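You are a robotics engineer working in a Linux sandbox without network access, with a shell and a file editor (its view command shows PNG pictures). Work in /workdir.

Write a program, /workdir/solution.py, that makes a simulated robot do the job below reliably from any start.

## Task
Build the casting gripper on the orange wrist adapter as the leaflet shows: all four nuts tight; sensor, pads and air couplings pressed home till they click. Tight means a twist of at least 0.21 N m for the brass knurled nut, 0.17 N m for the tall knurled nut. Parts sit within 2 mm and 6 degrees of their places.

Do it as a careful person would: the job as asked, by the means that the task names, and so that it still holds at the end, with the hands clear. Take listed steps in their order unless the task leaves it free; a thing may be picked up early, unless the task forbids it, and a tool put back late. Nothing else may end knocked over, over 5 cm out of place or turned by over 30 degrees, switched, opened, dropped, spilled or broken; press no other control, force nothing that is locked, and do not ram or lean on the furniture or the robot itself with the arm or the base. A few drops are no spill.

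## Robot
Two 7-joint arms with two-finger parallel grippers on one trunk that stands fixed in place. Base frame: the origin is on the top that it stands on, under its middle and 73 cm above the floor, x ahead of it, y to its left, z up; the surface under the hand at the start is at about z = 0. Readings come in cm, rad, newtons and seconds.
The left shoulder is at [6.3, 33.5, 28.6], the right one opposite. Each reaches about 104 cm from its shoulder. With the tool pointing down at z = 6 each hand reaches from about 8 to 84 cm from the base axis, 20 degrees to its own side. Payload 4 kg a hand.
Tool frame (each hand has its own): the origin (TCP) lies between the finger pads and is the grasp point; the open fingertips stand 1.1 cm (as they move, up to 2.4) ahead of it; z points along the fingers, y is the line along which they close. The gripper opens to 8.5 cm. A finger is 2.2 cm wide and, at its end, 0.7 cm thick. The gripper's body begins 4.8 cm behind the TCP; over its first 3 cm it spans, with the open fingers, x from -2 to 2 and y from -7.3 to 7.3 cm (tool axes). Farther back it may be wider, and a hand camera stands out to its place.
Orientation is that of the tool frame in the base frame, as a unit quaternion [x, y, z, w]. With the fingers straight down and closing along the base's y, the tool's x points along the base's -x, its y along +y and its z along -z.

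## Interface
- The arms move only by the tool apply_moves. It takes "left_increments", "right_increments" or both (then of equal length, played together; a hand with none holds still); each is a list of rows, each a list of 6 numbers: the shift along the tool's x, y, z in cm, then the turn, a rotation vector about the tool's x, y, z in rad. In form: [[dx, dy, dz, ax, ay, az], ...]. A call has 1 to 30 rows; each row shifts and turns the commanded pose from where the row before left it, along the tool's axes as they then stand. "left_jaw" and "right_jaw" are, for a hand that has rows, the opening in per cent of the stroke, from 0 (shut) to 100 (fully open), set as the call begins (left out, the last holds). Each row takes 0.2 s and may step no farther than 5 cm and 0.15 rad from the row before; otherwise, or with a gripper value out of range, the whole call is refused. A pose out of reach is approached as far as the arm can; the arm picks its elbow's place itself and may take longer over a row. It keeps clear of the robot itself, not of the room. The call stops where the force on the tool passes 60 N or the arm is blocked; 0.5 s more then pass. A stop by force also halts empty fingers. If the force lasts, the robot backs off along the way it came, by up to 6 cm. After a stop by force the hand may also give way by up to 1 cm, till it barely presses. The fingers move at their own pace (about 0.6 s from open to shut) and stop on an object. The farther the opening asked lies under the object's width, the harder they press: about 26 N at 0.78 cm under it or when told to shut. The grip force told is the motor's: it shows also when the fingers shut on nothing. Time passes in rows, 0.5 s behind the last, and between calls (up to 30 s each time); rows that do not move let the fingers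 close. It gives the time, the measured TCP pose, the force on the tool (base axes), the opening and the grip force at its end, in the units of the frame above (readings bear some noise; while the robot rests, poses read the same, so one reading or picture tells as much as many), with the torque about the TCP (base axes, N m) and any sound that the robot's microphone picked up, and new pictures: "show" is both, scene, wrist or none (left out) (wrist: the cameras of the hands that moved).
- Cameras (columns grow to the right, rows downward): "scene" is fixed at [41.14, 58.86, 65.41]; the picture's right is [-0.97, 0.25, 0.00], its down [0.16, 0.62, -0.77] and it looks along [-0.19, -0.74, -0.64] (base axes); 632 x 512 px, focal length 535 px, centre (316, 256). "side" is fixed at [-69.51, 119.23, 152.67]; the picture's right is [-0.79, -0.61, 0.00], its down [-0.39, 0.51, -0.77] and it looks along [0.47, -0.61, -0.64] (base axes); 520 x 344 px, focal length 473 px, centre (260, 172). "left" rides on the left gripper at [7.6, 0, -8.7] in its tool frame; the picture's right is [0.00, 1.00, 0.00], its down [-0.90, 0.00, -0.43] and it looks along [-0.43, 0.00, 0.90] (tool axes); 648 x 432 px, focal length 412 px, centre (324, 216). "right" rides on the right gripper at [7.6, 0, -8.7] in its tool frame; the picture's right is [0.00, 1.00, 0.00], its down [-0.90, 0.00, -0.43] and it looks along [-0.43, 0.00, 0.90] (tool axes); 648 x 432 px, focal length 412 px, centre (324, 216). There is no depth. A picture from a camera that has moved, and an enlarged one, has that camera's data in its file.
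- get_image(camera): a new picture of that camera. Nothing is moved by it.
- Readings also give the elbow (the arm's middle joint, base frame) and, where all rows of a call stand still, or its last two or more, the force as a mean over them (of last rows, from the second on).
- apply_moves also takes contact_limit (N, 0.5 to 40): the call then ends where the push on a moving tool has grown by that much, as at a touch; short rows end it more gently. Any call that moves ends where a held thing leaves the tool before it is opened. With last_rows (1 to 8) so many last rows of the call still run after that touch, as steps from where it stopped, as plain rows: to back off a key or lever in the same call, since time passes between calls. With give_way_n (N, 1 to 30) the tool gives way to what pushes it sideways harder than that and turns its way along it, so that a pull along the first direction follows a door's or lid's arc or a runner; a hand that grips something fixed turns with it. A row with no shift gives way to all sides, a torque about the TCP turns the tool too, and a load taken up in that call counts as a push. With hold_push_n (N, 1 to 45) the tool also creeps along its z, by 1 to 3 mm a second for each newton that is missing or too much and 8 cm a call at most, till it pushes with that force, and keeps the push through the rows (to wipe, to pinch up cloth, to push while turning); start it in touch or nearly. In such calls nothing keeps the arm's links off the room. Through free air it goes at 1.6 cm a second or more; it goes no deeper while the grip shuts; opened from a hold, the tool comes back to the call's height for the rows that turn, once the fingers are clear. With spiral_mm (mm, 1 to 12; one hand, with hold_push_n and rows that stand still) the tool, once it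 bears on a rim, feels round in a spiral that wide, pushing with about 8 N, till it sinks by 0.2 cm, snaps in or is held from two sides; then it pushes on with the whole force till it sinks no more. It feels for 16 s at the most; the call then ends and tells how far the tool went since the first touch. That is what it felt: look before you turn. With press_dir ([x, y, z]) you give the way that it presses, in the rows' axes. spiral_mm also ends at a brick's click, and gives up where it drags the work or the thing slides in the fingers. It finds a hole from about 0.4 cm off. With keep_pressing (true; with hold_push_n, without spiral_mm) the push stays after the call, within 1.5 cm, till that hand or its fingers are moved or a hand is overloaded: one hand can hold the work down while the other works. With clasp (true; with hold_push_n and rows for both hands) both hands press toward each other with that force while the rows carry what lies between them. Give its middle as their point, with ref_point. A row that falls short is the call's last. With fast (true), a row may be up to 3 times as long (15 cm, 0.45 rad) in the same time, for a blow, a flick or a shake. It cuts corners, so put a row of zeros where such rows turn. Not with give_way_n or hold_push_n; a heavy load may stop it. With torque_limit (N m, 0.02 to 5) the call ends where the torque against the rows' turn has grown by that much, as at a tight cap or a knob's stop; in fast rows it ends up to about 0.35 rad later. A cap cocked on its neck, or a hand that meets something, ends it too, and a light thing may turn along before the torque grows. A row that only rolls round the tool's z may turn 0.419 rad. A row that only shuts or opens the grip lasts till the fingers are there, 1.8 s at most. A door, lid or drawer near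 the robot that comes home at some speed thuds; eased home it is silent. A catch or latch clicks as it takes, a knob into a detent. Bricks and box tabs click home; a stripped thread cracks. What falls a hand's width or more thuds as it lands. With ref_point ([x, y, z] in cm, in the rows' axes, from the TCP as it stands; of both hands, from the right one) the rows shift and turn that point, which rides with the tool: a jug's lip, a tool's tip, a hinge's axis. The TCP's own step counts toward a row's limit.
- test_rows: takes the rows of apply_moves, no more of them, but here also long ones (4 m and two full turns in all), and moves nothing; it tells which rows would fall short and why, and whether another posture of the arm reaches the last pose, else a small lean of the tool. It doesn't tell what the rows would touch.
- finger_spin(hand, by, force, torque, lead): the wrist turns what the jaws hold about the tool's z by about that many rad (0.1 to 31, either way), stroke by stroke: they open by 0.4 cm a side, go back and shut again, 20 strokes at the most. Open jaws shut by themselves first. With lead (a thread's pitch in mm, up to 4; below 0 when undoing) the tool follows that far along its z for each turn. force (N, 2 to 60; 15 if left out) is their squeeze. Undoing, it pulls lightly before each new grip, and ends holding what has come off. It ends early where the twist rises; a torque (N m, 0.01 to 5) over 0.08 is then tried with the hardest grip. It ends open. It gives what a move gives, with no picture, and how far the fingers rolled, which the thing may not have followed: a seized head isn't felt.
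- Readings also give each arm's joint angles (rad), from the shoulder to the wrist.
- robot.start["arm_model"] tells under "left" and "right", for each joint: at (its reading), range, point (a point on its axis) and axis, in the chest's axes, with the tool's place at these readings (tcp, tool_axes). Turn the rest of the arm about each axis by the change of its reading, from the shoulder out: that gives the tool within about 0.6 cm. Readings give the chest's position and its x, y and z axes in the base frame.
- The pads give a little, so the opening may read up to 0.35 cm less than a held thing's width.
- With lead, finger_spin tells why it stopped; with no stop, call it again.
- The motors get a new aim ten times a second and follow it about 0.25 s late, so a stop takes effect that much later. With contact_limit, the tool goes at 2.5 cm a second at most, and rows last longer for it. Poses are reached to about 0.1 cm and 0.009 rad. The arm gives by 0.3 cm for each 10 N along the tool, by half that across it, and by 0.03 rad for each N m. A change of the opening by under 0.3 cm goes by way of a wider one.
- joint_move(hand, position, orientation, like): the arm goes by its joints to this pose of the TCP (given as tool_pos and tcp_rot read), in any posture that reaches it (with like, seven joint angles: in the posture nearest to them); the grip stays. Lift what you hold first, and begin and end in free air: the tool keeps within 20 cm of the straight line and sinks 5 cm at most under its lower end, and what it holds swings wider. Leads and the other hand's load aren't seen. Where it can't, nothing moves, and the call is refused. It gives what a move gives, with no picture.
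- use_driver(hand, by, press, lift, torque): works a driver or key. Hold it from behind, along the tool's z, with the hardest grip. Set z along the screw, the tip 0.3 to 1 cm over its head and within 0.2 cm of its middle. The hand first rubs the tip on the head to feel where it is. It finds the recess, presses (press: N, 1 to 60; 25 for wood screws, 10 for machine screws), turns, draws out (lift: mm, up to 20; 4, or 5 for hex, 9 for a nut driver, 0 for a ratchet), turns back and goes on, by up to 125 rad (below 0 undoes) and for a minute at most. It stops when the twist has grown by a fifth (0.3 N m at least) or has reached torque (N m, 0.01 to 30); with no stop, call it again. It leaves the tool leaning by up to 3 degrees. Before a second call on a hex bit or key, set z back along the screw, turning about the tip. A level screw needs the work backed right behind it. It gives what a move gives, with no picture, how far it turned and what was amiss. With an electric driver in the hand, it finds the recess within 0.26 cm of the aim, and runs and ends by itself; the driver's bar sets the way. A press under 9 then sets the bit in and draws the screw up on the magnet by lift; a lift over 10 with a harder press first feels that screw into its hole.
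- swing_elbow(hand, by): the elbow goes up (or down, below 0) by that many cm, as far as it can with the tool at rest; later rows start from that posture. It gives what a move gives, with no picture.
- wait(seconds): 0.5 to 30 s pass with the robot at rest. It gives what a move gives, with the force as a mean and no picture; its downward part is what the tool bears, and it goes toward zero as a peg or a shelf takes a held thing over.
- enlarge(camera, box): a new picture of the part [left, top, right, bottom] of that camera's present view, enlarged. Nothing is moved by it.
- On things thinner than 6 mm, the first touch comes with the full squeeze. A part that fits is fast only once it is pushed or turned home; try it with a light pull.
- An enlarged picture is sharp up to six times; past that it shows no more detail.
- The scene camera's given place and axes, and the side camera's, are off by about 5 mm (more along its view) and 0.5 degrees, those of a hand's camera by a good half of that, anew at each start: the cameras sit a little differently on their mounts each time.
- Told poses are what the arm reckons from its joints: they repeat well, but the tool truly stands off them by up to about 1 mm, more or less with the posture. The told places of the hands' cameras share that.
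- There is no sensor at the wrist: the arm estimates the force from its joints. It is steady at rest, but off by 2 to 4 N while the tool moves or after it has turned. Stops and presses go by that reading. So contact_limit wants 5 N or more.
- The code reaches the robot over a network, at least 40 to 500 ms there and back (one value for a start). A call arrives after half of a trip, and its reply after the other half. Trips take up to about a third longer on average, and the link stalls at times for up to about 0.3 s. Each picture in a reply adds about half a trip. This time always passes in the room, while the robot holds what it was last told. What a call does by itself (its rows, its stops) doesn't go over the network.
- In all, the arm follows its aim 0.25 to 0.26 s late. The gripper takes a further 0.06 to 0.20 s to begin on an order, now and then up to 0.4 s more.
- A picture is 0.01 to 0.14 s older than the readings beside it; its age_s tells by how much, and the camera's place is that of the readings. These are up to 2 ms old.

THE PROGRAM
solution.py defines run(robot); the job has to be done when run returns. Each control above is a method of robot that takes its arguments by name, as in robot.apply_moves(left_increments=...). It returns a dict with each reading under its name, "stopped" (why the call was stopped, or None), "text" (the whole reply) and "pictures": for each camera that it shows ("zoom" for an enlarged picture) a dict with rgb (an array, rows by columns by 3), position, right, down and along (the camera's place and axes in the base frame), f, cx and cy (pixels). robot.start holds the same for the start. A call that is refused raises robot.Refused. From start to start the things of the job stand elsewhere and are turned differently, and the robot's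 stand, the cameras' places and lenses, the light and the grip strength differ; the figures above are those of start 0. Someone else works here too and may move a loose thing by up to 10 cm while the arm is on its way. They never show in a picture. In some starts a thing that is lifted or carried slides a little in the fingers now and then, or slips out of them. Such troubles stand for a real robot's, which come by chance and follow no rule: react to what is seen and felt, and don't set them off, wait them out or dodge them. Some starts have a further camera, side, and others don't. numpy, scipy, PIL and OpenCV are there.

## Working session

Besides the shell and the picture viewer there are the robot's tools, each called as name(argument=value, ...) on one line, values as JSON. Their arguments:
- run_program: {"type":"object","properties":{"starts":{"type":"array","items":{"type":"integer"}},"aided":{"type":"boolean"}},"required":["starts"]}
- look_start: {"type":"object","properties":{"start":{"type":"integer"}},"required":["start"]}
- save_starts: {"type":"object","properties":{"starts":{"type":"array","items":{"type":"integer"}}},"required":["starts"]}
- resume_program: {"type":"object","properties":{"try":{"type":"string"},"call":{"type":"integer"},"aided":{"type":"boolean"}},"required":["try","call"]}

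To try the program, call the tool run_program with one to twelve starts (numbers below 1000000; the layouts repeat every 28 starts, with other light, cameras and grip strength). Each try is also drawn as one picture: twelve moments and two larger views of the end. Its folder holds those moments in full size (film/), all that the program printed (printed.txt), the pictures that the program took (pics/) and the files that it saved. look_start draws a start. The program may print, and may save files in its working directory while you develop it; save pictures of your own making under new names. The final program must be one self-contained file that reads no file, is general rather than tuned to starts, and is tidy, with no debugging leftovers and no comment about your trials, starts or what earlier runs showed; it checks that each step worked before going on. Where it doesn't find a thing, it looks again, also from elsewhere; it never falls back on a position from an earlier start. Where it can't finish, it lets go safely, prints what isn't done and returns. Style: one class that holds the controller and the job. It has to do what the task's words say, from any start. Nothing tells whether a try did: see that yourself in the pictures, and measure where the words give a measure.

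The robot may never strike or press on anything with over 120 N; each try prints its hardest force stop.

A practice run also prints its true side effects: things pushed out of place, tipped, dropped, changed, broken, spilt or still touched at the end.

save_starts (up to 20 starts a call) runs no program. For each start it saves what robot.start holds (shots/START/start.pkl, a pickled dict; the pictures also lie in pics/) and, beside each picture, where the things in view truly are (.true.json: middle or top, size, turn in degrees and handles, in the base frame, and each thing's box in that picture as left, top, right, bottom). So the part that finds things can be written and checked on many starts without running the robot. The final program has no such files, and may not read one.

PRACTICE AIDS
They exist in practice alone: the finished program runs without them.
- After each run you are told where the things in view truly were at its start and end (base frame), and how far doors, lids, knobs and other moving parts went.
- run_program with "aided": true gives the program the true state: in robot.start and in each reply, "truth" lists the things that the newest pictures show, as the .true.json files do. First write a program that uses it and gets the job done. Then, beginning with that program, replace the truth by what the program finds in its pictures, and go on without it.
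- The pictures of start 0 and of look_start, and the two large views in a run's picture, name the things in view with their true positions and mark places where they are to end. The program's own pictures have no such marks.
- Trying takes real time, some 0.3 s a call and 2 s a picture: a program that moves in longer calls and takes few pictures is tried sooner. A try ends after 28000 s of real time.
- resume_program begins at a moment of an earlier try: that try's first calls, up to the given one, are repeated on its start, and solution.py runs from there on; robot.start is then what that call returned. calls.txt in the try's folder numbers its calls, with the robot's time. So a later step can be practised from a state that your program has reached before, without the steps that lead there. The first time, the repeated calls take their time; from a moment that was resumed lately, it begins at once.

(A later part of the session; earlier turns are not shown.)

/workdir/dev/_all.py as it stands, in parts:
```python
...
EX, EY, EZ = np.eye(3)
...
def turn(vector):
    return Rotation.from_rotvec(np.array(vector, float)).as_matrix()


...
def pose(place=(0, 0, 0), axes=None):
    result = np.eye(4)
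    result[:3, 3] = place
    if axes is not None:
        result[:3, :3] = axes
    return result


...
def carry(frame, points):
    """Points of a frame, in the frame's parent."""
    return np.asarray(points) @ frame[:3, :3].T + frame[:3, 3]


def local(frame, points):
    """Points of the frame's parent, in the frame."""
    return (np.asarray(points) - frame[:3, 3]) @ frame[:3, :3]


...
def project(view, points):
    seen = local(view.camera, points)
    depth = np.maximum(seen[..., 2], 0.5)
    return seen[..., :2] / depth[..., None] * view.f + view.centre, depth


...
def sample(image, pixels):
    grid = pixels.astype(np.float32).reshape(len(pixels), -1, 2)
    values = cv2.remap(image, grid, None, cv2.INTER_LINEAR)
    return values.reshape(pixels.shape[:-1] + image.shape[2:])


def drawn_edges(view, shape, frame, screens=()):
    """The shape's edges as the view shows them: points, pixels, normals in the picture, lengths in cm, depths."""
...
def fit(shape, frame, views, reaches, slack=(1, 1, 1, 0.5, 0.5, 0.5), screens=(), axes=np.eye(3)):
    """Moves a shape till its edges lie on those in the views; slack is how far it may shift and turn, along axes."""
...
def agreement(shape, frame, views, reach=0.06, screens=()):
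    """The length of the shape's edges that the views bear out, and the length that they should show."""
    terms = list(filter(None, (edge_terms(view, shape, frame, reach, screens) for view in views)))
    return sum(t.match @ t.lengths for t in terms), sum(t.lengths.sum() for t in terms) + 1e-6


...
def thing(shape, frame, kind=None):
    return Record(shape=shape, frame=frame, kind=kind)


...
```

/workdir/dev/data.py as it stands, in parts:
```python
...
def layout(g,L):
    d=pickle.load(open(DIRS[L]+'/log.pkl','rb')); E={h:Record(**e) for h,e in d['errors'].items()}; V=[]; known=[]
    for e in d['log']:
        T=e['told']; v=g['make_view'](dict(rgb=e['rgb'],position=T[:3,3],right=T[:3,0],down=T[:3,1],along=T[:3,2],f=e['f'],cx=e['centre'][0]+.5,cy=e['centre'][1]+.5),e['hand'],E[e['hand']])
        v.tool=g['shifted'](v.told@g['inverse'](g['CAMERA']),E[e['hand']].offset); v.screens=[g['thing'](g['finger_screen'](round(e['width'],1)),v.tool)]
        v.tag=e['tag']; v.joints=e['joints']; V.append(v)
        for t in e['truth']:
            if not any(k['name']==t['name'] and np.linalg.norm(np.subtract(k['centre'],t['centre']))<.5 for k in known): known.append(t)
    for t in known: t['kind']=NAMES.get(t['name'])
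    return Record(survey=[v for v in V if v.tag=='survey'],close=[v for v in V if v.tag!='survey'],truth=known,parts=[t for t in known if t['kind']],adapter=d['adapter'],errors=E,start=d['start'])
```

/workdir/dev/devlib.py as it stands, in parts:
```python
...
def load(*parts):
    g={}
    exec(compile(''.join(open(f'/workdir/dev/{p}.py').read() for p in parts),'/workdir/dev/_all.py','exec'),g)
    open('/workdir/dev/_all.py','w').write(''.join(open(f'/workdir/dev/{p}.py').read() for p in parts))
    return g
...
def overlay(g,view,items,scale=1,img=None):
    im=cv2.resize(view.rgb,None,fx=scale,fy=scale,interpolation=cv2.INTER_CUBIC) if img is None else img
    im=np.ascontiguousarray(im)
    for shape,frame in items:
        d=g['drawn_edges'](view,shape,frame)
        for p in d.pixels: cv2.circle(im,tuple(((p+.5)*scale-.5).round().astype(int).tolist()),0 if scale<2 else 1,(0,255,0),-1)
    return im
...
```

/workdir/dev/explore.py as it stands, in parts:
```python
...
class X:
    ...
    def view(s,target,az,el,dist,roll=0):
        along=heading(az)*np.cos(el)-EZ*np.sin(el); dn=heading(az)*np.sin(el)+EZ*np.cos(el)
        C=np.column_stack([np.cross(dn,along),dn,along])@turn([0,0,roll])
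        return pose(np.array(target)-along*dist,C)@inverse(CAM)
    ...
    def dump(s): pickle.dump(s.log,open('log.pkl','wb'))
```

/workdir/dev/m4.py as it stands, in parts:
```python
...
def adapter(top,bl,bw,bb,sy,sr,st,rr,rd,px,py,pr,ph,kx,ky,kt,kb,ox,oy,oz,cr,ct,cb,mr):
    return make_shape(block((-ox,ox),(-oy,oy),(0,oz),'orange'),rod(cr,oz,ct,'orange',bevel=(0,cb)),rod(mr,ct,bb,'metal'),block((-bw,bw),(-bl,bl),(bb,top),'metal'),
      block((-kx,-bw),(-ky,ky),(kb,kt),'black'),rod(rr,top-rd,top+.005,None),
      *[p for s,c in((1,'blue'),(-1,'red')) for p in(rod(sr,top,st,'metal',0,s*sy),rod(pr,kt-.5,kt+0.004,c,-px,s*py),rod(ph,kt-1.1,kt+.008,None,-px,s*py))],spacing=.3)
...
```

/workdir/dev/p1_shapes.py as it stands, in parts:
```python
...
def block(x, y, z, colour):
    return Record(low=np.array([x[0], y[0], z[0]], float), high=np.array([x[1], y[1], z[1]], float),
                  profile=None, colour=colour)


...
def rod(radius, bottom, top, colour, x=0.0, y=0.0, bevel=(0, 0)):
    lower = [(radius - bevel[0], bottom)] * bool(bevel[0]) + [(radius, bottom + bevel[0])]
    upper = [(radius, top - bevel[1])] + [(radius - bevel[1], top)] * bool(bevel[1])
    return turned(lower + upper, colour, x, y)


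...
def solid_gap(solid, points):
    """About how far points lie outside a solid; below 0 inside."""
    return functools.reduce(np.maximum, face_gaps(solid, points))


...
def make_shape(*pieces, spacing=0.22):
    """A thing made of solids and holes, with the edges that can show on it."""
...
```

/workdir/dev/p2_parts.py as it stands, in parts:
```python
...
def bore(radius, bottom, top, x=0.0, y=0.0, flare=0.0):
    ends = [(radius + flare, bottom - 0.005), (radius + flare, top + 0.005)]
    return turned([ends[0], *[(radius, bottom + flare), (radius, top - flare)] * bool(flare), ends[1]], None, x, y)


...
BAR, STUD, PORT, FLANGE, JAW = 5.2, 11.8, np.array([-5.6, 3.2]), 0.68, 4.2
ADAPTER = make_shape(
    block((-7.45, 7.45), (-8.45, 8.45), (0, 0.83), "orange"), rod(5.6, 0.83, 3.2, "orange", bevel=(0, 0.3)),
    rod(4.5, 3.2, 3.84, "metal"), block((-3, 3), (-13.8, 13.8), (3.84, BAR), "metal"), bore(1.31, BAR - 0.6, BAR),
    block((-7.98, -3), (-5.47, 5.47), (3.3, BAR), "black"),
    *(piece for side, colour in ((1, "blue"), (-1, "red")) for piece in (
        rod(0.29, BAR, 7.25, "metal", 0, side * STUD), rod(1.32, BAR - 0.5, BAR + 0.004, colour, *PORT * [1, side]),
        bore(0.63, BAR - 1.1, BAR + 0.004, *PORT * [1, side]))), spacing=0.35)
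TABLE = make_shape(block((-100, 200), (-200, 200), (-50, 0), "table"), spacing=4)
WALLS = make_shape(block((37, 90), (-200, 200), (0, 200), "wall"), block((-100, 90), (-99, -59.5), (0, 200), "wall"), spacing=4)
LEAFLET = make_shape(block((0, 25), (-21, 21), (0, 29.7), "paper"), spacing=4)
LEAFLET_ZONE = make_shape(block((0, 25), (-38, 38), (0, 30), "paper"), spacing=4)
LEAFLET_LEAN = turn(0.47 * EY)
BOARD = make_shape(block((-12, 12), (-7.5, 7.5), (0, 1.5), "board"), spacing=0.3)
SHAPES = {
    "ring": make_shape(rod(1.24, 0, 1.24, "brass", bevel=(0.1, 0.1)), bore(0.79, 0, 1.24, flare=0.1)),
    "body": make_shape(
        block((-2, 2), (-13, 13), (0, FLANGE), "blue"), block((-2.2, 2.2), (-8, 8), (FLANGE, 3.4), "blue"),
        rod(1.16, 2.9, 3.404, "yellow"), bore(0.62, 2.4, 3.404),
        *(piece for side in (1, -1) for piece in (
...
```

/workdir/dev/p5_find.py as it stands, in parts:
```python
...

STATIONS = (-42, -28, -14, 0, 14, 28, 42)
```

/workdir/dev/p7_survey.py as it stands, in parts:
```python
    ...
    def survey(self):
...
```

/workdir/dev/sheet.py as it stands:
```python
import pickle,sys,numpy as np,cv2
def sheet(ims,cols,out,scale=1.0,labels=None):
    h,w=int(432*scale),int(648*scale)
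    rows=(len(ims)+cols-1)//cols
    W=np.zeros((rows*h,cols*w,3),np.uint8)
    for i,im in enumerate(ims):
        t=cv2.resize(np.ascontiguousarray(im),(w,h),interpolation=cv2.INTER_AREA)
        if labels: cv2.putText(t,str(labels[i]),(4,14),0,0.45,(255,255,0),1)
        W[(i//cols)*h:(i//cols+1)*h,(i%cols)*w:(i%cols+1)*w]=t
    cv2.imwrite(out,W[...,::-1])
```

View /tmp/s.png

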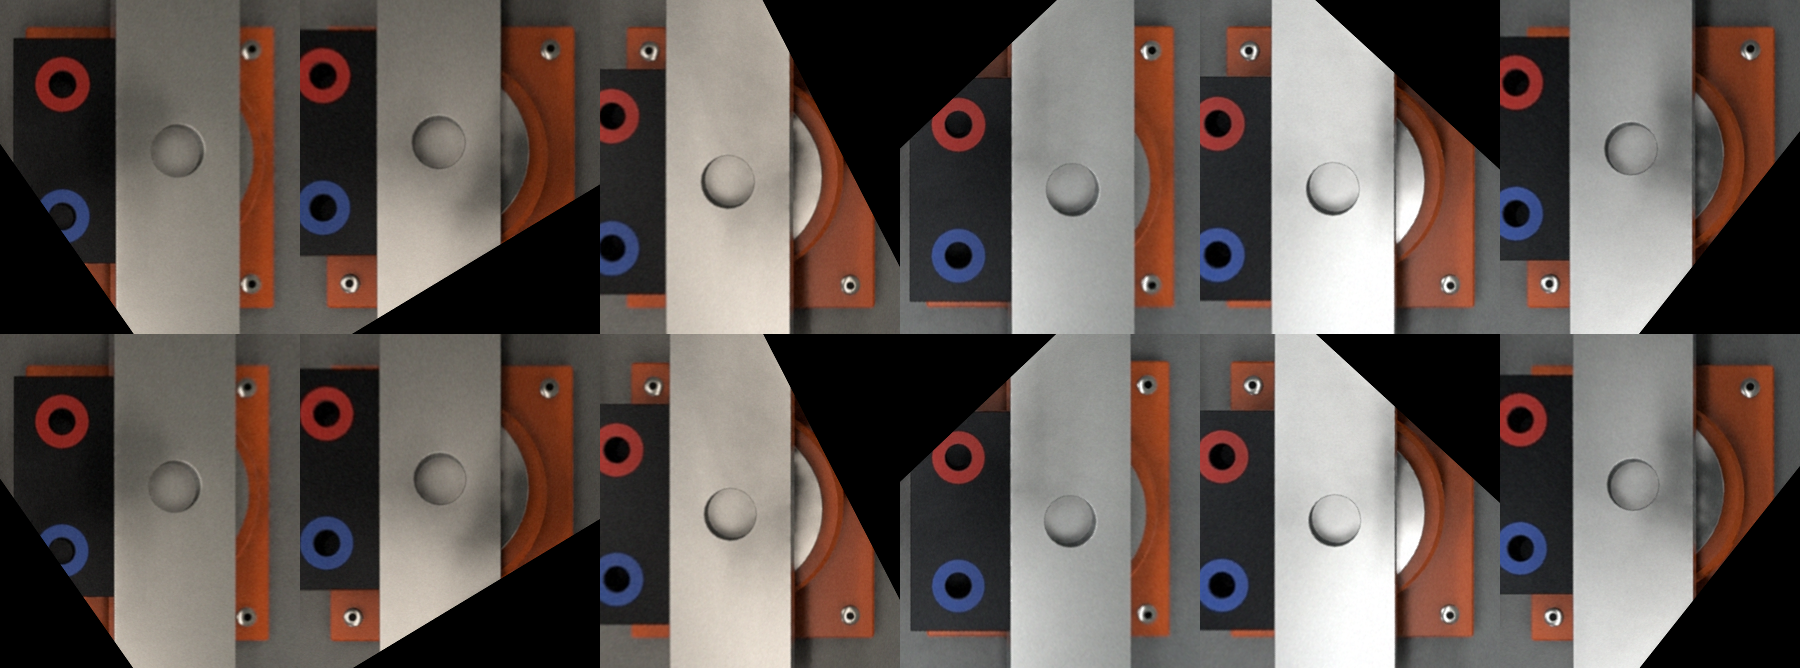

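```bash
cd /workdir; python3 - <<'EOF'
s=open('dev/p2_parts.py').read()
s=s.replace("""        bore(0.63, BAR - 1.1, BAR + 0.004, *PORT * [1, side]))), spacing=0.35)""","""        bore(0.63, BAR - 1.1, BAR + 0.004, *PORT * [1, side]),
        *(rod(0.57, 0.83, 1.1, "metal", x, side * 7) for x in (-6, 6)))), spacing=0.35)""")
s=s.replace("""LEAFLET = make_shape(block((0, 25), (-21, 21), (0, 29.7), "paper"), spacing=4)""","""LEAFLET = make_shape(block((0, 25), (-21, 21), (0, 29.7), "paper"), spacing=4)
LEAFLET_FACE = make_shape(block((0, 0.02), (-21, 21), (0, 29.7), "paper"), spacing=0.2)""")
open('dev/p2_parts.py','w').write(s)
s=open('dev/p5_find.py').read()
s=s[:s.index('STATIONS =')]
s+='''STATIONS = (-42, -28, -14, 0, 14, 28, 42)
CELL = 0.25
PLAN = np.dstack(np.meshgrid(np.arange(-34, 26, CELL), np.arange(-56, 56, CELL), [0.0], indexing="ij"))
FLOORS = ("board", "table")


def is_floor(solid):
    return solid.colour == "board" or solid is ADAPTER.solids[0]


def unexplained(view, things):
    """A mask of what the view shows beside the robot and the things; boards and plate hide only their edges."""
    mask = np.ones(view.rgb.shape[:2], np.uint8)
    for item in [*view.screens, *things]:
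        for solid in item.shape.solids:
            pixels, depth = project(view, carry(item.frame, solid.rim))
            pixels = pixels[depth > 1.5].round().astype(np.int32)
            if len(pixels) > 2 and not is_floor(solid):
                cv2.fillConvexPoly(mask, cv2.convexHull(pixels), 0)
            elif len(pixels) > 2:
                drawn = drawn_edges(view, item.shape, item.frame)
                run = drawn.normals[:, ::-1] * [1, -1] * (0.6 * drawn.lengths * view.f / drawn.depth)[:, None]
                cv2.polylines(mask, list(np.stack([drawn.pixels - run, drawn.pixels + run], 1).round().astype(np.int32)), False, 0)
    pixels, depth = project(view, view.robot[:, :3])
    for pixel, radius in zip(pixels[depth > 8], (view.robot[:, 3] * view.f * np.linalg.norm(view.robot[:, :3] - view.camera[:3, 3], axis=1) / depth ** 2)[depth > 8]):
        cv2.circle(mask, pixel.round().astype(int).tolist(), int(radius), 0, -1)
    grow = int(2 + 0.15 * view.f / view.camera[2, 3])
    return cv2.erode(mask, cv2.getStructuringElement(cv2.MORPH_ELLIPSE, (2 * grow + 1,) * 2)).astype(np.float32)


def from_above(views, masks, images, points, blur):
    """What the images show at the points of a plan, averaged over the views where the masks allow."""
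    pixels = [project(view, points)[0] for view in views]
    total = sum(sample(image * mask, p) for image, mask, p in zip(images, masks, pixels))
    count = sum(sample(mask, p) for mask, p in zip(masks, pixels))
    return cv2.GaussianBlur(total, (0, 0), blur / CELL) / (cv2.GaussianBlur(count, (0, 0), blur / CELL) + 0.3)


def best_rectangle(plan, points, allowed, size, yaws):
    """The pose of the rectangle that stands out most from what lies around it in a plan."""
    reach = np.arange(-int(np.hypot(*size) / 2 / CELL) - 8, int(np.hypot(*size) / 2 / CELL) + 9) * CELL
    around, best = np.dstack(np.meshgrid(reach, reach, [0.0], indexing="ij")), (0, None)
    for yaw in yaws:
        gap = (np.abs(around @ turn(yaw * EZ))[..., :2] - np.divide(size, 2)).max(axis=2)
        kernel = -np.sign(gap) * (np.abs(gap) < 1.5)
        scores = cv2.filter2D(plan, -1, (kernel / (kernel > 0).sum()).astype(np.float32)) * allowed
        best = max(best, (scores.max(), pose(points.reshape(-1, 3)[scores.argmax()] * [1, 1, 0], turn(yaw * EZ))), key=lambda pair: pair[0])
    return best[1]


def paleness(view):
    tone = view.tones[..., 0]
    return np.clip(tone - np.percentile(tone[::4, ::4], 45), 0, 0.4)


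def business(view):
    power = np.linalg.norm(view.edges, axis=2)
    return power / (power + 4 * view.faint ** 2)


LEVEL = (1, 1, 1e-3, 1e-4, 1e-4, 0.2)


def find_furniture(views, adapter):
    """The two parts boards and the leaflet."""
    masks, images = [unexplained(view, [adapter]) for view in views], [paleness(view) for view in views]
    ground = carry(adapter.frame, PLAN)
    plan = from_above(views, masks, images, ground + 1.5 * EZ, 0.3)
    boards = []
    for side in (-1, 1):
        frame = best_rectangle(plan, ground, (PLAN[..., 0] < 6) & (np.abs(PLAN[..., 1] - 27 * side) < 13), (24, 15), np.arange(0, np.pi, 0.07))
        boards.append(thing(BOARD, fit(BOARD, frame, views, (0.9, 0.6, 0.4, 0.25, 0.15), LEVEL, [adapter]), "board"))
    plan = from_above(views, masks, images, ground, 0.3)
    frame = best_rectangle(plan, ground, (PLAN[..., 0] > 11) & (np.abs(PLAN[..., 1]) < 28), (5, 42), np.arange(-0.4, 0.4, 0.03))
    frame = fit(LEAFLET_FACE, frame @ pose((-2.5, 0, 0), LEAFLET_LEAN), views, (0.9, 0.6, 0.4, 0.25, 0.15), LEVEL, [adapter])
    return boards, thing(LEAFLET, frame, "leaflet")
'''
open('dev/p5_find.py','w').write(s)
s=open('dev/data.py').read()
s=s.replace("v.tag=e['tag'];","v.robot=ROB; v.tag=e['tag'];").replace("V=[]; known=[]","V=[]; known=[]\n    ROB=np.vstack([g['MAST']]+[g['column_balls'](g['read_arm'](d['start'],h)) for h in g['HANDS']])")
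open('dev/data.py','w').write(s)
EOF
cat > /tmp/b.py <<'EOF'
import sys; sys.path.insert(0,'dev')
from devlib import *
from data import *
g=load('p0_head','p1_shapes','p2_parts','p3_vision','p4_space','p5_find'); globals().update(g)
ims=[]
for L in range(28):
    D=layout(g,L); A=thing(ADAPTER,D.adapter); t0=time.time()
    boards,leaf=find_furniture(D.survey,A)
    yaw=lambda F:np.degrees(np.arctan2(F[1,0],F[0,0]))
    s=''
    for b in boards:
        t=min((t for t in D.truth if t['name']=='parts board'),key=lambda t:np.linalg.norm(t['centre']-b.frame[:3,3]))
        s+=' b %s %.0f ag %.2f'%((b.frame[:2,3]-t['centre'][:2]).round(2),(yaw(b.frame)-t['yaw']+45)%90-45,np.divide(*agreement(BOARD,b.frame,D.survey,.15,[A])))
    t=min((t for t in D.truth if t['name']=='leaflet'),key=lambda t:np.linalg.norm(t['centre']-leaf.frame[:3,3]))
    print(L,'%.1fs'%(time.time()-t0),s,'leaf',((t['centre']-leaf.frame[:3,3])@turn(np.radians(yaw(leaf.frame))*EZ)).round(2),'%.1f'%(yaw(leaf.frame)-90-t['yaw']),'%.2f'%np.divide(*agreement(LEAFLET_FACE,leaf.frame,D.survey,.15,[A])))
    if L in(0,4,25,20):
        v=D.survey[0]; ims.append(overlay(g,v,[(b.shape,b.frame) for b in boards]+[(LEAFLET_FACE,leaf.frame)])); ims.append((v.rgb*(.4+.6*unexplained(v,[A,leaf]+boards))[...,None]).astype(np.uint8))
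sheet(ims,4,'/tmp/s.png',.75)
EOF
python3 /tmp/b.py
```

```text
0 1.1s  b [0.02 0.09] -0 ag 0.54 b [0.14 0.04] 0 ag 0.63 leaf [ 9.28  0.06 13.3 ] 0.4 0.51
1 1.0s  b [-0.04  0.04] -0 ag 0.64 b [-0.05  0.05] -0 ag 0.59 leaf [ 9.43  0.04 13.3 ] 0.2 0.53
2 0.9s  b [0.   0.11] 0 ag 0.61 b [-0.18  0.04] -0 ag 0.61 leaf [ 9.47  0.71 13.3 ] 0.4 0.39
3 1.0s  b [-0.07  0.03] 0 ag 0.63 b [0.04 0.02] -0 ag 0.61 leaf [ 9.5   0.01 13.3 ] -0.5 0.47
4 1.0s  b [0.01 0.09] 0 ag 0.60 b [-0.08  0.09] 0 ag 0.63 leaf [ 9.47 -0.05 13.3 ] -0.2 0.44
5 0.9s  b [0.08 0.02] 0 ag 0.51 b [ 0.01 -0.01] -0 ag 0.63 leaf [ 9.42  0.03 13.3 ] 0.0 0.57
6 0.9s  b [ 0. -0.] 0 ag 0.68 b [-0.06  0.06] 0 ag 0.64 leaf [ 9.35  0.09 13.3 ] -0.6 0.60
7 0.9s  b [0.02 0.  ] 0 ag 0.52 b [ 0.13 -0.  ] -0 ag 0.55 leaf [ 9.28  0.05 13.3 ] 0.4 0.47
8 1.0s  b [-0.1  -0.16] 0 ag 0.47 b [-0.09 -0.17] 0 ag 0.62 leaf [ 9.44  0.29 13.3 ] -0.2 0.44
9 0.9s  b [ 0.01 -0.02] 0 ag 0.73 b [ 0.05 -0.06] 0 ag 0.73 leaf [ 9.34  0.02 13.3 ] 0.3 0.51
10 0.9s  b [-0.04 -0.03] 0 ag 0.64 b [-0.01  0.  ] 0 ag 0.67 leaf [ 9.43  0.03 13.3 ] 0.4 0.53
11 0.9s  b [0.01 0.03] 0 ag 0.63 b [-0.04  0.03] 0 ag 0.66 leaf [ 9.37 -0.06 13.3 ] 0.5 0.48
12 1.0s  b [0.03 0.07] 0 ag 0.59 b [-0.1   0.03] 0 ag 0.66 leaf [ 9.47 -0.15 13.3 ] 0.3 0.46
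13 0.9s  b [-0.03  0.05] -0 ag 0.62 b [-0.13  0.1 ] 0 ag 0.64 leaf [ 9.4  -0.09 13.3 ] -0.2 0.52
14 1.0s  b [-0.03 -0.05] -0 ag 0.47 b [-0.01 -0.12] -0 ag 0.65 leaf [ 9.43  0.03 13.3 ] -0.4 0.43
15 0.9s  b [-0.07  0.11] 0 ag 0.61 b [-0.05  0.16] 0 ag 0.71 leaf [ 9.43  0.79 13.3 ] -0.1 0.33
16 0.9s  b [0.09 0.03] -0 ag 0.66 b [0.1  0.04] -0 ag 0.72 leaf [ 9.3  -0.01 13.3 ] 0.2 0.51
17 1.0s  b [0.03 0.03] -0 ag 0.62 b [-0.08  0.03] -0 ag 0.62 leaf [ 9.35 -0.09 13.3 ] -0.1 0.48
18 0.9s  b [-0.04  0.04] 0 ag 0.66 b [-0.1   0.04] 0 ag 0.71 leaf [ 9.49 -0.03 13.3 ] -0.1 0.44
19 1.0s  b [-0.05  0.03] -0 ag 0.57 b [0.   0.01] -0 ag 0.62 leaf [ 9.47  0.07 13.3 ] -0.4 0.49
20 1.0s  b [-0.05 -0.  ] -0 ag 0.59 b [-0.01 -0.02] 0 ag 0.71 leaf [ 9.49  0.88 13.3 ] -0.3 0.44
21 1.0s  b [-0.15 -0.04] 0 ag 0.66 b [-0.21  0.01] -0 ag 0.63 leaf [ 9.57 -0.07 13.3 ] 0.1 0.44
22 0.9s  b [-0.04  0.05] 0 ag 0.66 b [-0.06 -0.02] 0 ag 0.77 leaf [ 9.49  0.02 13.3 ] -0.3 0.55
23 0.9s  b [0.15 0.02] 0 ag 0.45 b [0.08 0.03] -0 ag 0.69 leaf [ 9.29 -0.11 13.3 ] 0.1 0.48
24 1.0s  b [0.11 0.16] 0 ag 0.62 b [-0.06  0.11] 0 ag 0.71 leaf [ 9.39 -0.23 13.3 ] 0.4 0.48
25 1.0s  b [ 0.09 -0.03] -0 ag 0.63 b [0.05 0.05] 0 ag 0.56 leaf [ 9.25 -1.08 13.3 ] -0.4 0.34
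26 1.0s  b [ 0.06 -0.03] 0 ag 0.66 b [ 0.01 -0.02] -0 ag 0.58 leaf [ 9.35  0.06 13.3 ] -0.5 0.49
27 1.0s  b [-0.01  0.04] 0 ag 0.60 b [0.04 0.13] -0 ag 0.54 leaf [ 9.4  0.7 13.3] 0.0 0.25
```

View /tmp/s.png

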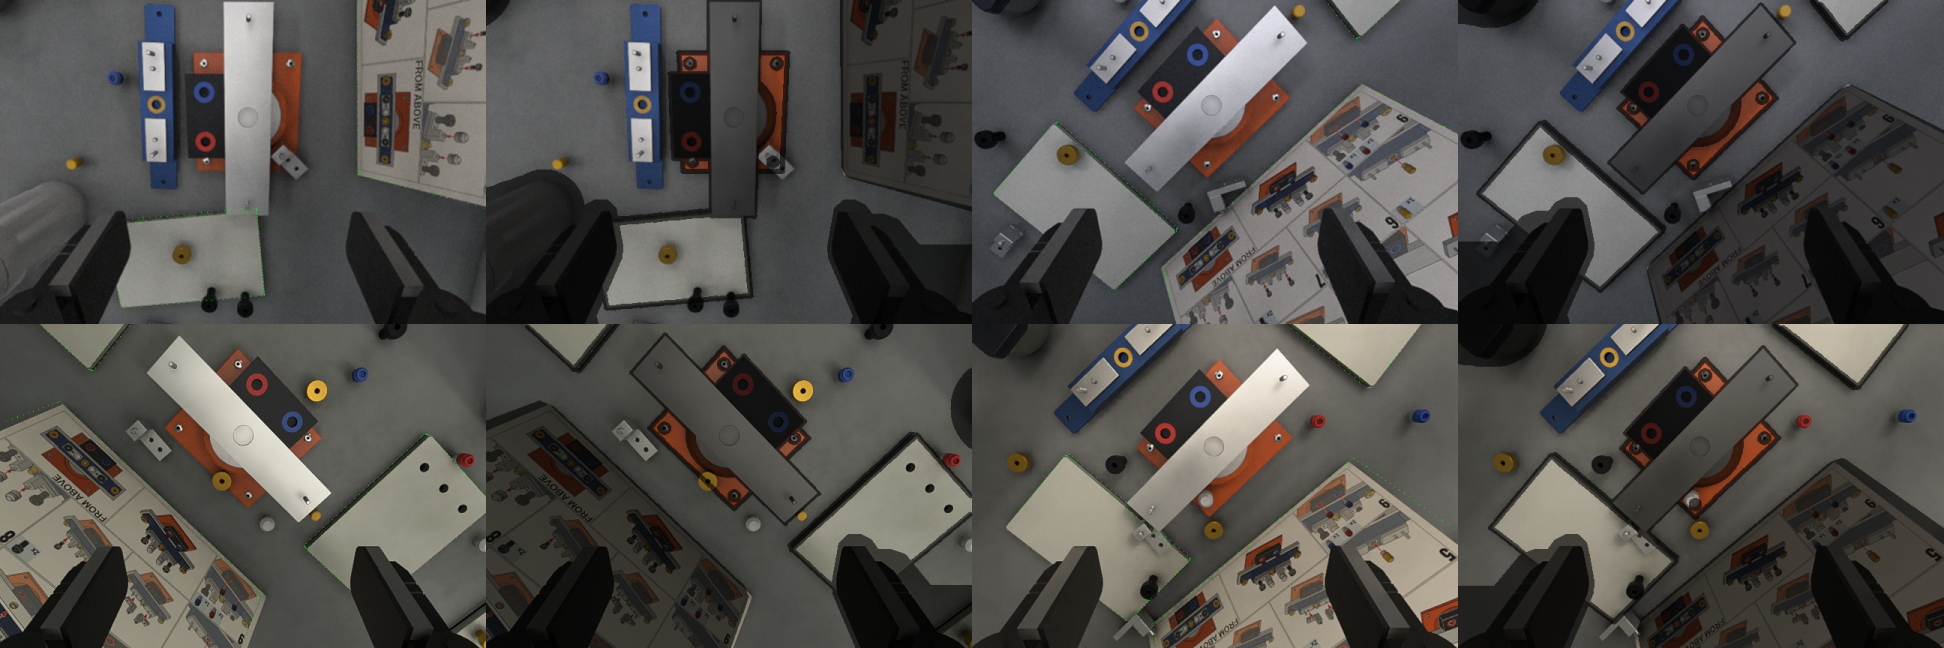

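```bash
cd /workdir; python3 - <<'EOF'
s=open('dev/p2_parts.py').read()
s=s.replace("""LEAFLET = make_shape(block((0, 25), (-21, 21), (0, 29.7), "paper"), spacing=4)""","""LEAFLET = make_shape(block((0, 25), (-22.2, 22.2), (0, 29.7), "paper"), spacing=4)""")
open('dev/p2_parts.py','w').write(s)
s=open('dev/p5_find.py').read()
s=s.replace("pixels, depth = project(view, carry(item.frame, solid.rim))","pixels, depth = project(view, np.maximum(carry(item.frame, solid.rim), [-np.inf, -np.inf, 0]))")
s+='''

def ground_level(points, things):
    """The height of the table, board or plate under each point."""
    level = np.zeros(np.shape(points)[:-1])
    for item in things:
        for solid in filter(is_floor, item.shape.solids):
            inside = solid_gap(solid, local(item.frame, points) * [1, 1, 0] + 0.5 * EZ) < 0
            level = np.where(inside, solid.high[2], level)
    return level


def peaks(plan, points, least):
    tops = (plan >= cv2.dilate(plan, np.ones((13, 13)))) & (plan > least)
    order = np.argsort(-plan[tops])
    return list(zip(plan[tops][order], points[tops][order]))


def busy_spots(views, things, adapter, images=business):
    """Places where the views show something that the things don't account for, the clearest first."""
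    ground = carry(adapter.frame, PLAN)
    points = ground + (ground_level(ground, things) + 1.3)[..., None] * EZ
    plan = from_above(views, [unexplained(view, things) for view in views], [images(view) for view in views], points, 1.0)
    return peaks(plan * (ground[..., 0] > -2), points, 0.03)
'''
open('dev/p5_find.py','w').write(s)
EOF
cat > /tmp/b.py <<'EOF'
import sys; sys.path.insert(0,'dev')
from devlib import *
from data import *
g=load('p0_head','p1_shapes','p2_parts','p3_vision','p4_space','p5_find'); globals().update(g)
F={}
for L in range(28):
    D=layout(g,L); A=thing(ADAPTER,D.adapter); t0=time.time()
    boards,leaf=find_furniture(D.survey,A); F[L]=[b.frame for b in boards]+[leaf.frame]
    t=[t for t in D.parts if t['kind']=='body'][0]
    body=thing(SHAPES['body'],pose([*t['centre'][:2],0],turn(np.radians(t['yaw']-90)*EZ)))
    S=busy_spots(D.survey,[A,leaf,body]+boards,A)
    S=[s for s in S if local(A.frame,s[1])[1]<47]
    used=set(); o=[]
    for t in D.parts:
        if t['kind']=='body': continue
        d=[np.linalg.norm((p-t['centre'])[:2]) for _,p in S]; i=int(np.argmin(d)); used|={k for k in range(len(S)) if d[k]<3}
        if d[i]>1.3 or S[i][0]<.12: o.append('%s d%.1f s%.2f'%(t['kind'],d[i],S[i][0]))
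    print(L,o,'| false',['%.2f@%d,%d'%(S[k][0],*local(A.frame,S[k][1])[:2]) for k in range(len(S)) if k not in used][:9])
pickle.dump(F,open('dev/furn.pkl','wb'))
EOF
python3 /tmp/b.py
```

```text
0 ['finger d1.4 s0.50', 'finger d2.1 s0.48'] | false ['0.27@-13,28', '0.25@-4,-5', '0.25@-13,19', '0.24@-10,-4', '0.22@-10,4', '0.21@2,-13', '0.20@-4,5', '0.17@-6,16', '0.17@4,16']
1 ['finger d1.5 s0.36'] | false ['0.23@-12,23', '0.20@-4,5', '0.17@2,-8', '0.17@2,-6', '0.13@-3,-6', '0.13@-6,18', '0.13@-29,31', '0.11@-8,36', '0.10@4,15']
2 ['finger d2.1 s0.39', 'finger d2.6 s0.46'] | false ['0.26@-9,29', '0.26@-9,33', '0.22@-30,44', '0.21@3,-8', '0.20@-15,-37', '0.20@-1,-17', '0.20@2,19', '0.19@-10,-35', '0.18@-5,4']
3 ['finger d1.8 s0.43'] | false ['0.29@-12,26', '0.27@-10,35', '0.24@-11,30', '0.19@-30,-46', '0.19@-10,-33', '0.18@-30,-34', '0.17@-6,21', '0.16@-3,20', '0.15@12,-28']
4 ['finger d2.0 s0.36'] | false ['0.31@-12,27', '0.30@-12,32', '0.27@-12,22', '0.24@-4,-5', '0.21@2,6', '0.17@1,-13', '0.15@2,-8', '0.14@-25,-10', '0.14@-11,-9']
5 ['finger d1.5 s0.48'] | false ['0.32@-24,-5', '0.28@-18,6', '0.26@-11,30', '0.24@-11,25', '0.24@-12,21', '0.22@-5,5', '0.18@7,-35', '0.18@-8,-37', '0.17@2,-8']
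6 ['finger d1.5 s0.41'] | false ['0.25@-8,30', '0.24@-8,34', '0.23@-8,25', '0.21@3,-9', '0.20@2,6', '0.18@-7,22', '0.17@1,21', '0.15@-30,35', '0.14@14,9']
7 ['finger d2.1 s0.49'] | false ['0.35@-30,35', '0.28@10,-28', '0.27@-10,30', '0.25@-10,25', '0.25@-13,-12', '0.25@-10,20', '0.24@-7,-16', '0.24@-22,-9', '0.23@-6,-36']
8 ['finger d3.1 s0.48'] | false ['0.48@2,-9', '0.28@-10,29', '0.25@-9,19', '0.24@-10,24', '0.21@-17,1', '0.20@-4,5', '0.19@-2,-33', '0.19@-10,-33', '0.19@-25,6']
9 [] | false ['0.24@-10,18', '0.23@-11,13', '0.23@-11,-8', '0.21@-6,14', '0.21@-11,9', '0.20@-3,5', '0.17@2,6', '0.15@7,15', '0.15@5,-2']
10 ['finger d2.4 s0.47', 'finger d2.4 s0.47'] | false ['0.53@-3,-6', '0.29@-10,29', '0.27@-10,20', '0.25@-10,24', '0.24@-10,8', '0.23@-12,-10', '0.23@-31,-35', '0.22@-31,-40', '0.22@-31,-47']
11 ['finger d1.8 s0.30'] | false ['0.27@-4,-5', '0.23@-10,21', '0.23@-10,25', '0.20@-25,-6', '0.20@2,6', '0.16@-5,5', '0.15@-12,-12', '0.14@2,-8', '0.13@5,17']
12 ['finger d2.8 s0.44', 'finger d1.5 s0.51'] | false ['0.27@-9,28', '0.26@-4,5', '0.23@-8,19', '0.22@-8,23', '0.20@-30,-35', '0.20@-30,24', '0.20@-30,-38', '0.16@-10,8', '0.15@-30,32']
13 ['finger d1.5 s0.46'] | false ['0.28@-23,5', '0.28@-8,29', '0.27@-28,4', '0.25@-9,19', '0.24@-8,24', '0.23@-30,32', '0.22@-4,5', '0.21@3,-8', '0.21@3,-3']
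14 ['finger d2.1 s0.37', 'red coupling d1.5 s0.42', 'tall nut d3.9 s0.58'] | false ['0.28@-9,27', '0.23@-9,18', '0.23@-9,23', '0.19@-8,15', '0.18@3,-8', '0.17@7,14', '0.16@4,-2', '0.15@-5,-37', '0.14@-3,-5']
15 ['finger d1.7 s0.53'] | false ['0.31@1,-13', '0.30@-10,26', '0.29@-4,5', '0.28@-10,22', '0.28@-11,31', '0.27@1,13', '0.26@-3,-6', '0.21@13,17', '0.20@-11,-33']
16 ['finger d2.0 s0.44'] | false ['0.37@-26,3', '0.32@-21,2', '0.27@-10,25', '0.27@-10,30', '0.27@-10,21', '0.26@-5,5', '0.26@-4,-5', '0.24@2,6', '0.23@2,-9']
17 ['finger d1.7 s0.58'] | false ['0.30@-5,5', '0.27@-11,29', '0.26@-6,-33', '0.26@-4,-32', '0.25@-10,20', '0.24@-10,24', '0.24@-9,17', '0.23@-9,7', '0.23@-31,-35']
18 ['finger d1.6 s0.47'] | false ['0.28@-4,-5', '0.27@-10,21', '0.26@-10,25', '0.25@-10,30', '0.20@2,-13', '0.19@-4,5', '0.13@-18,-5', '0.11@-3,17', '0.11@-2,13']
19 ['finger d1.9 s0.52'] | false ['0.33@-22,-5', '0.32@-5,5', '0.31@-27,-11', '0.30@-10,25', '0.29@-10,21', '0.29@-29,45', '0.29@-10,30', '0.25@-11,-33', '0.24@-4,-5']
20 ['finger d1.8 s0.44'] | false ['0.29@-5,5', '0.28@-14,26', '0.28@-12,-36', '0.27@-14,30', '0.25@-14,21', '0.24@-4,-5', '0.23@-5,18', '0.23@16,19', '0.23@-13,18']
21 ['finger d2.4 s0.43'] | false ['0.27@-9,31', '0.24@-19,1', '0.24@-9,21', '0.23@-9,26', '0.23@-29,7', '0.22@-31,-48', '0.21@-24,4', '0.21@-31,-35', '0.19@-31,-55']
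22 ['finger d1.8 s0.55'] | false ['0.33@0,-38', '0.28@-10,21', '0.28@-10,25', '0.27@-10,30', '0.24@5,17', '0.22@-14,-7', '0.21@-14,0', '0.20@-14,4', '0.19@-30,44']
23 ['finger d1.4 s0.54', 'finger d2.1 s0.49'] | false ['0.40@-10,-8', '0.38@-4,-5', '0.35@1,-13', '0.28@-12,29', '0.27@-10,0', '0.26@-10,8', '0.25@-11,25', '0.25@3,-8', '0.25@-4,5']
24 [] | false ['0.31@-10,29', '0.28@-10,-9', '0.26@-10,20', '0.26@-10,25', '0.23@0,-33', '0.22@-5,-33', '0.21@-24,5', '0.20@-24,0', '0.20@3,-8']
25 ['finger d2.7 s0.58', 'finger d2.2 s0.52'] | false ['0.32@-13,1', '0.32@-14,-8', '0.31@-12,28', '0.29@-6,-32', '0.29@-4,-5', '0.28@-10,19', '0.27@-10,16', '0.27@0,-32', '0.27@-4,17']
26 ['finger d1.4 s0.52'] | false ['0.43@-4,-5', '0.33@1,-13', '0.31@-25,-7', '0.27@-21,-45', '0.25@-10,30', '0.24@-10,20', '0.23@-10,25', '0.22@2,6', '0.22@-4,5']
27 ['finger d1.4 s0.52'] | false ['0.27@-19,28', '0.27@-18,19', '0.27@-18,24', '0.26@-6,5', '0.24@-8,-7', '0.21@14,13', '0.20@-29,34', '0.19@-29,30', '0.18@1,13']
```

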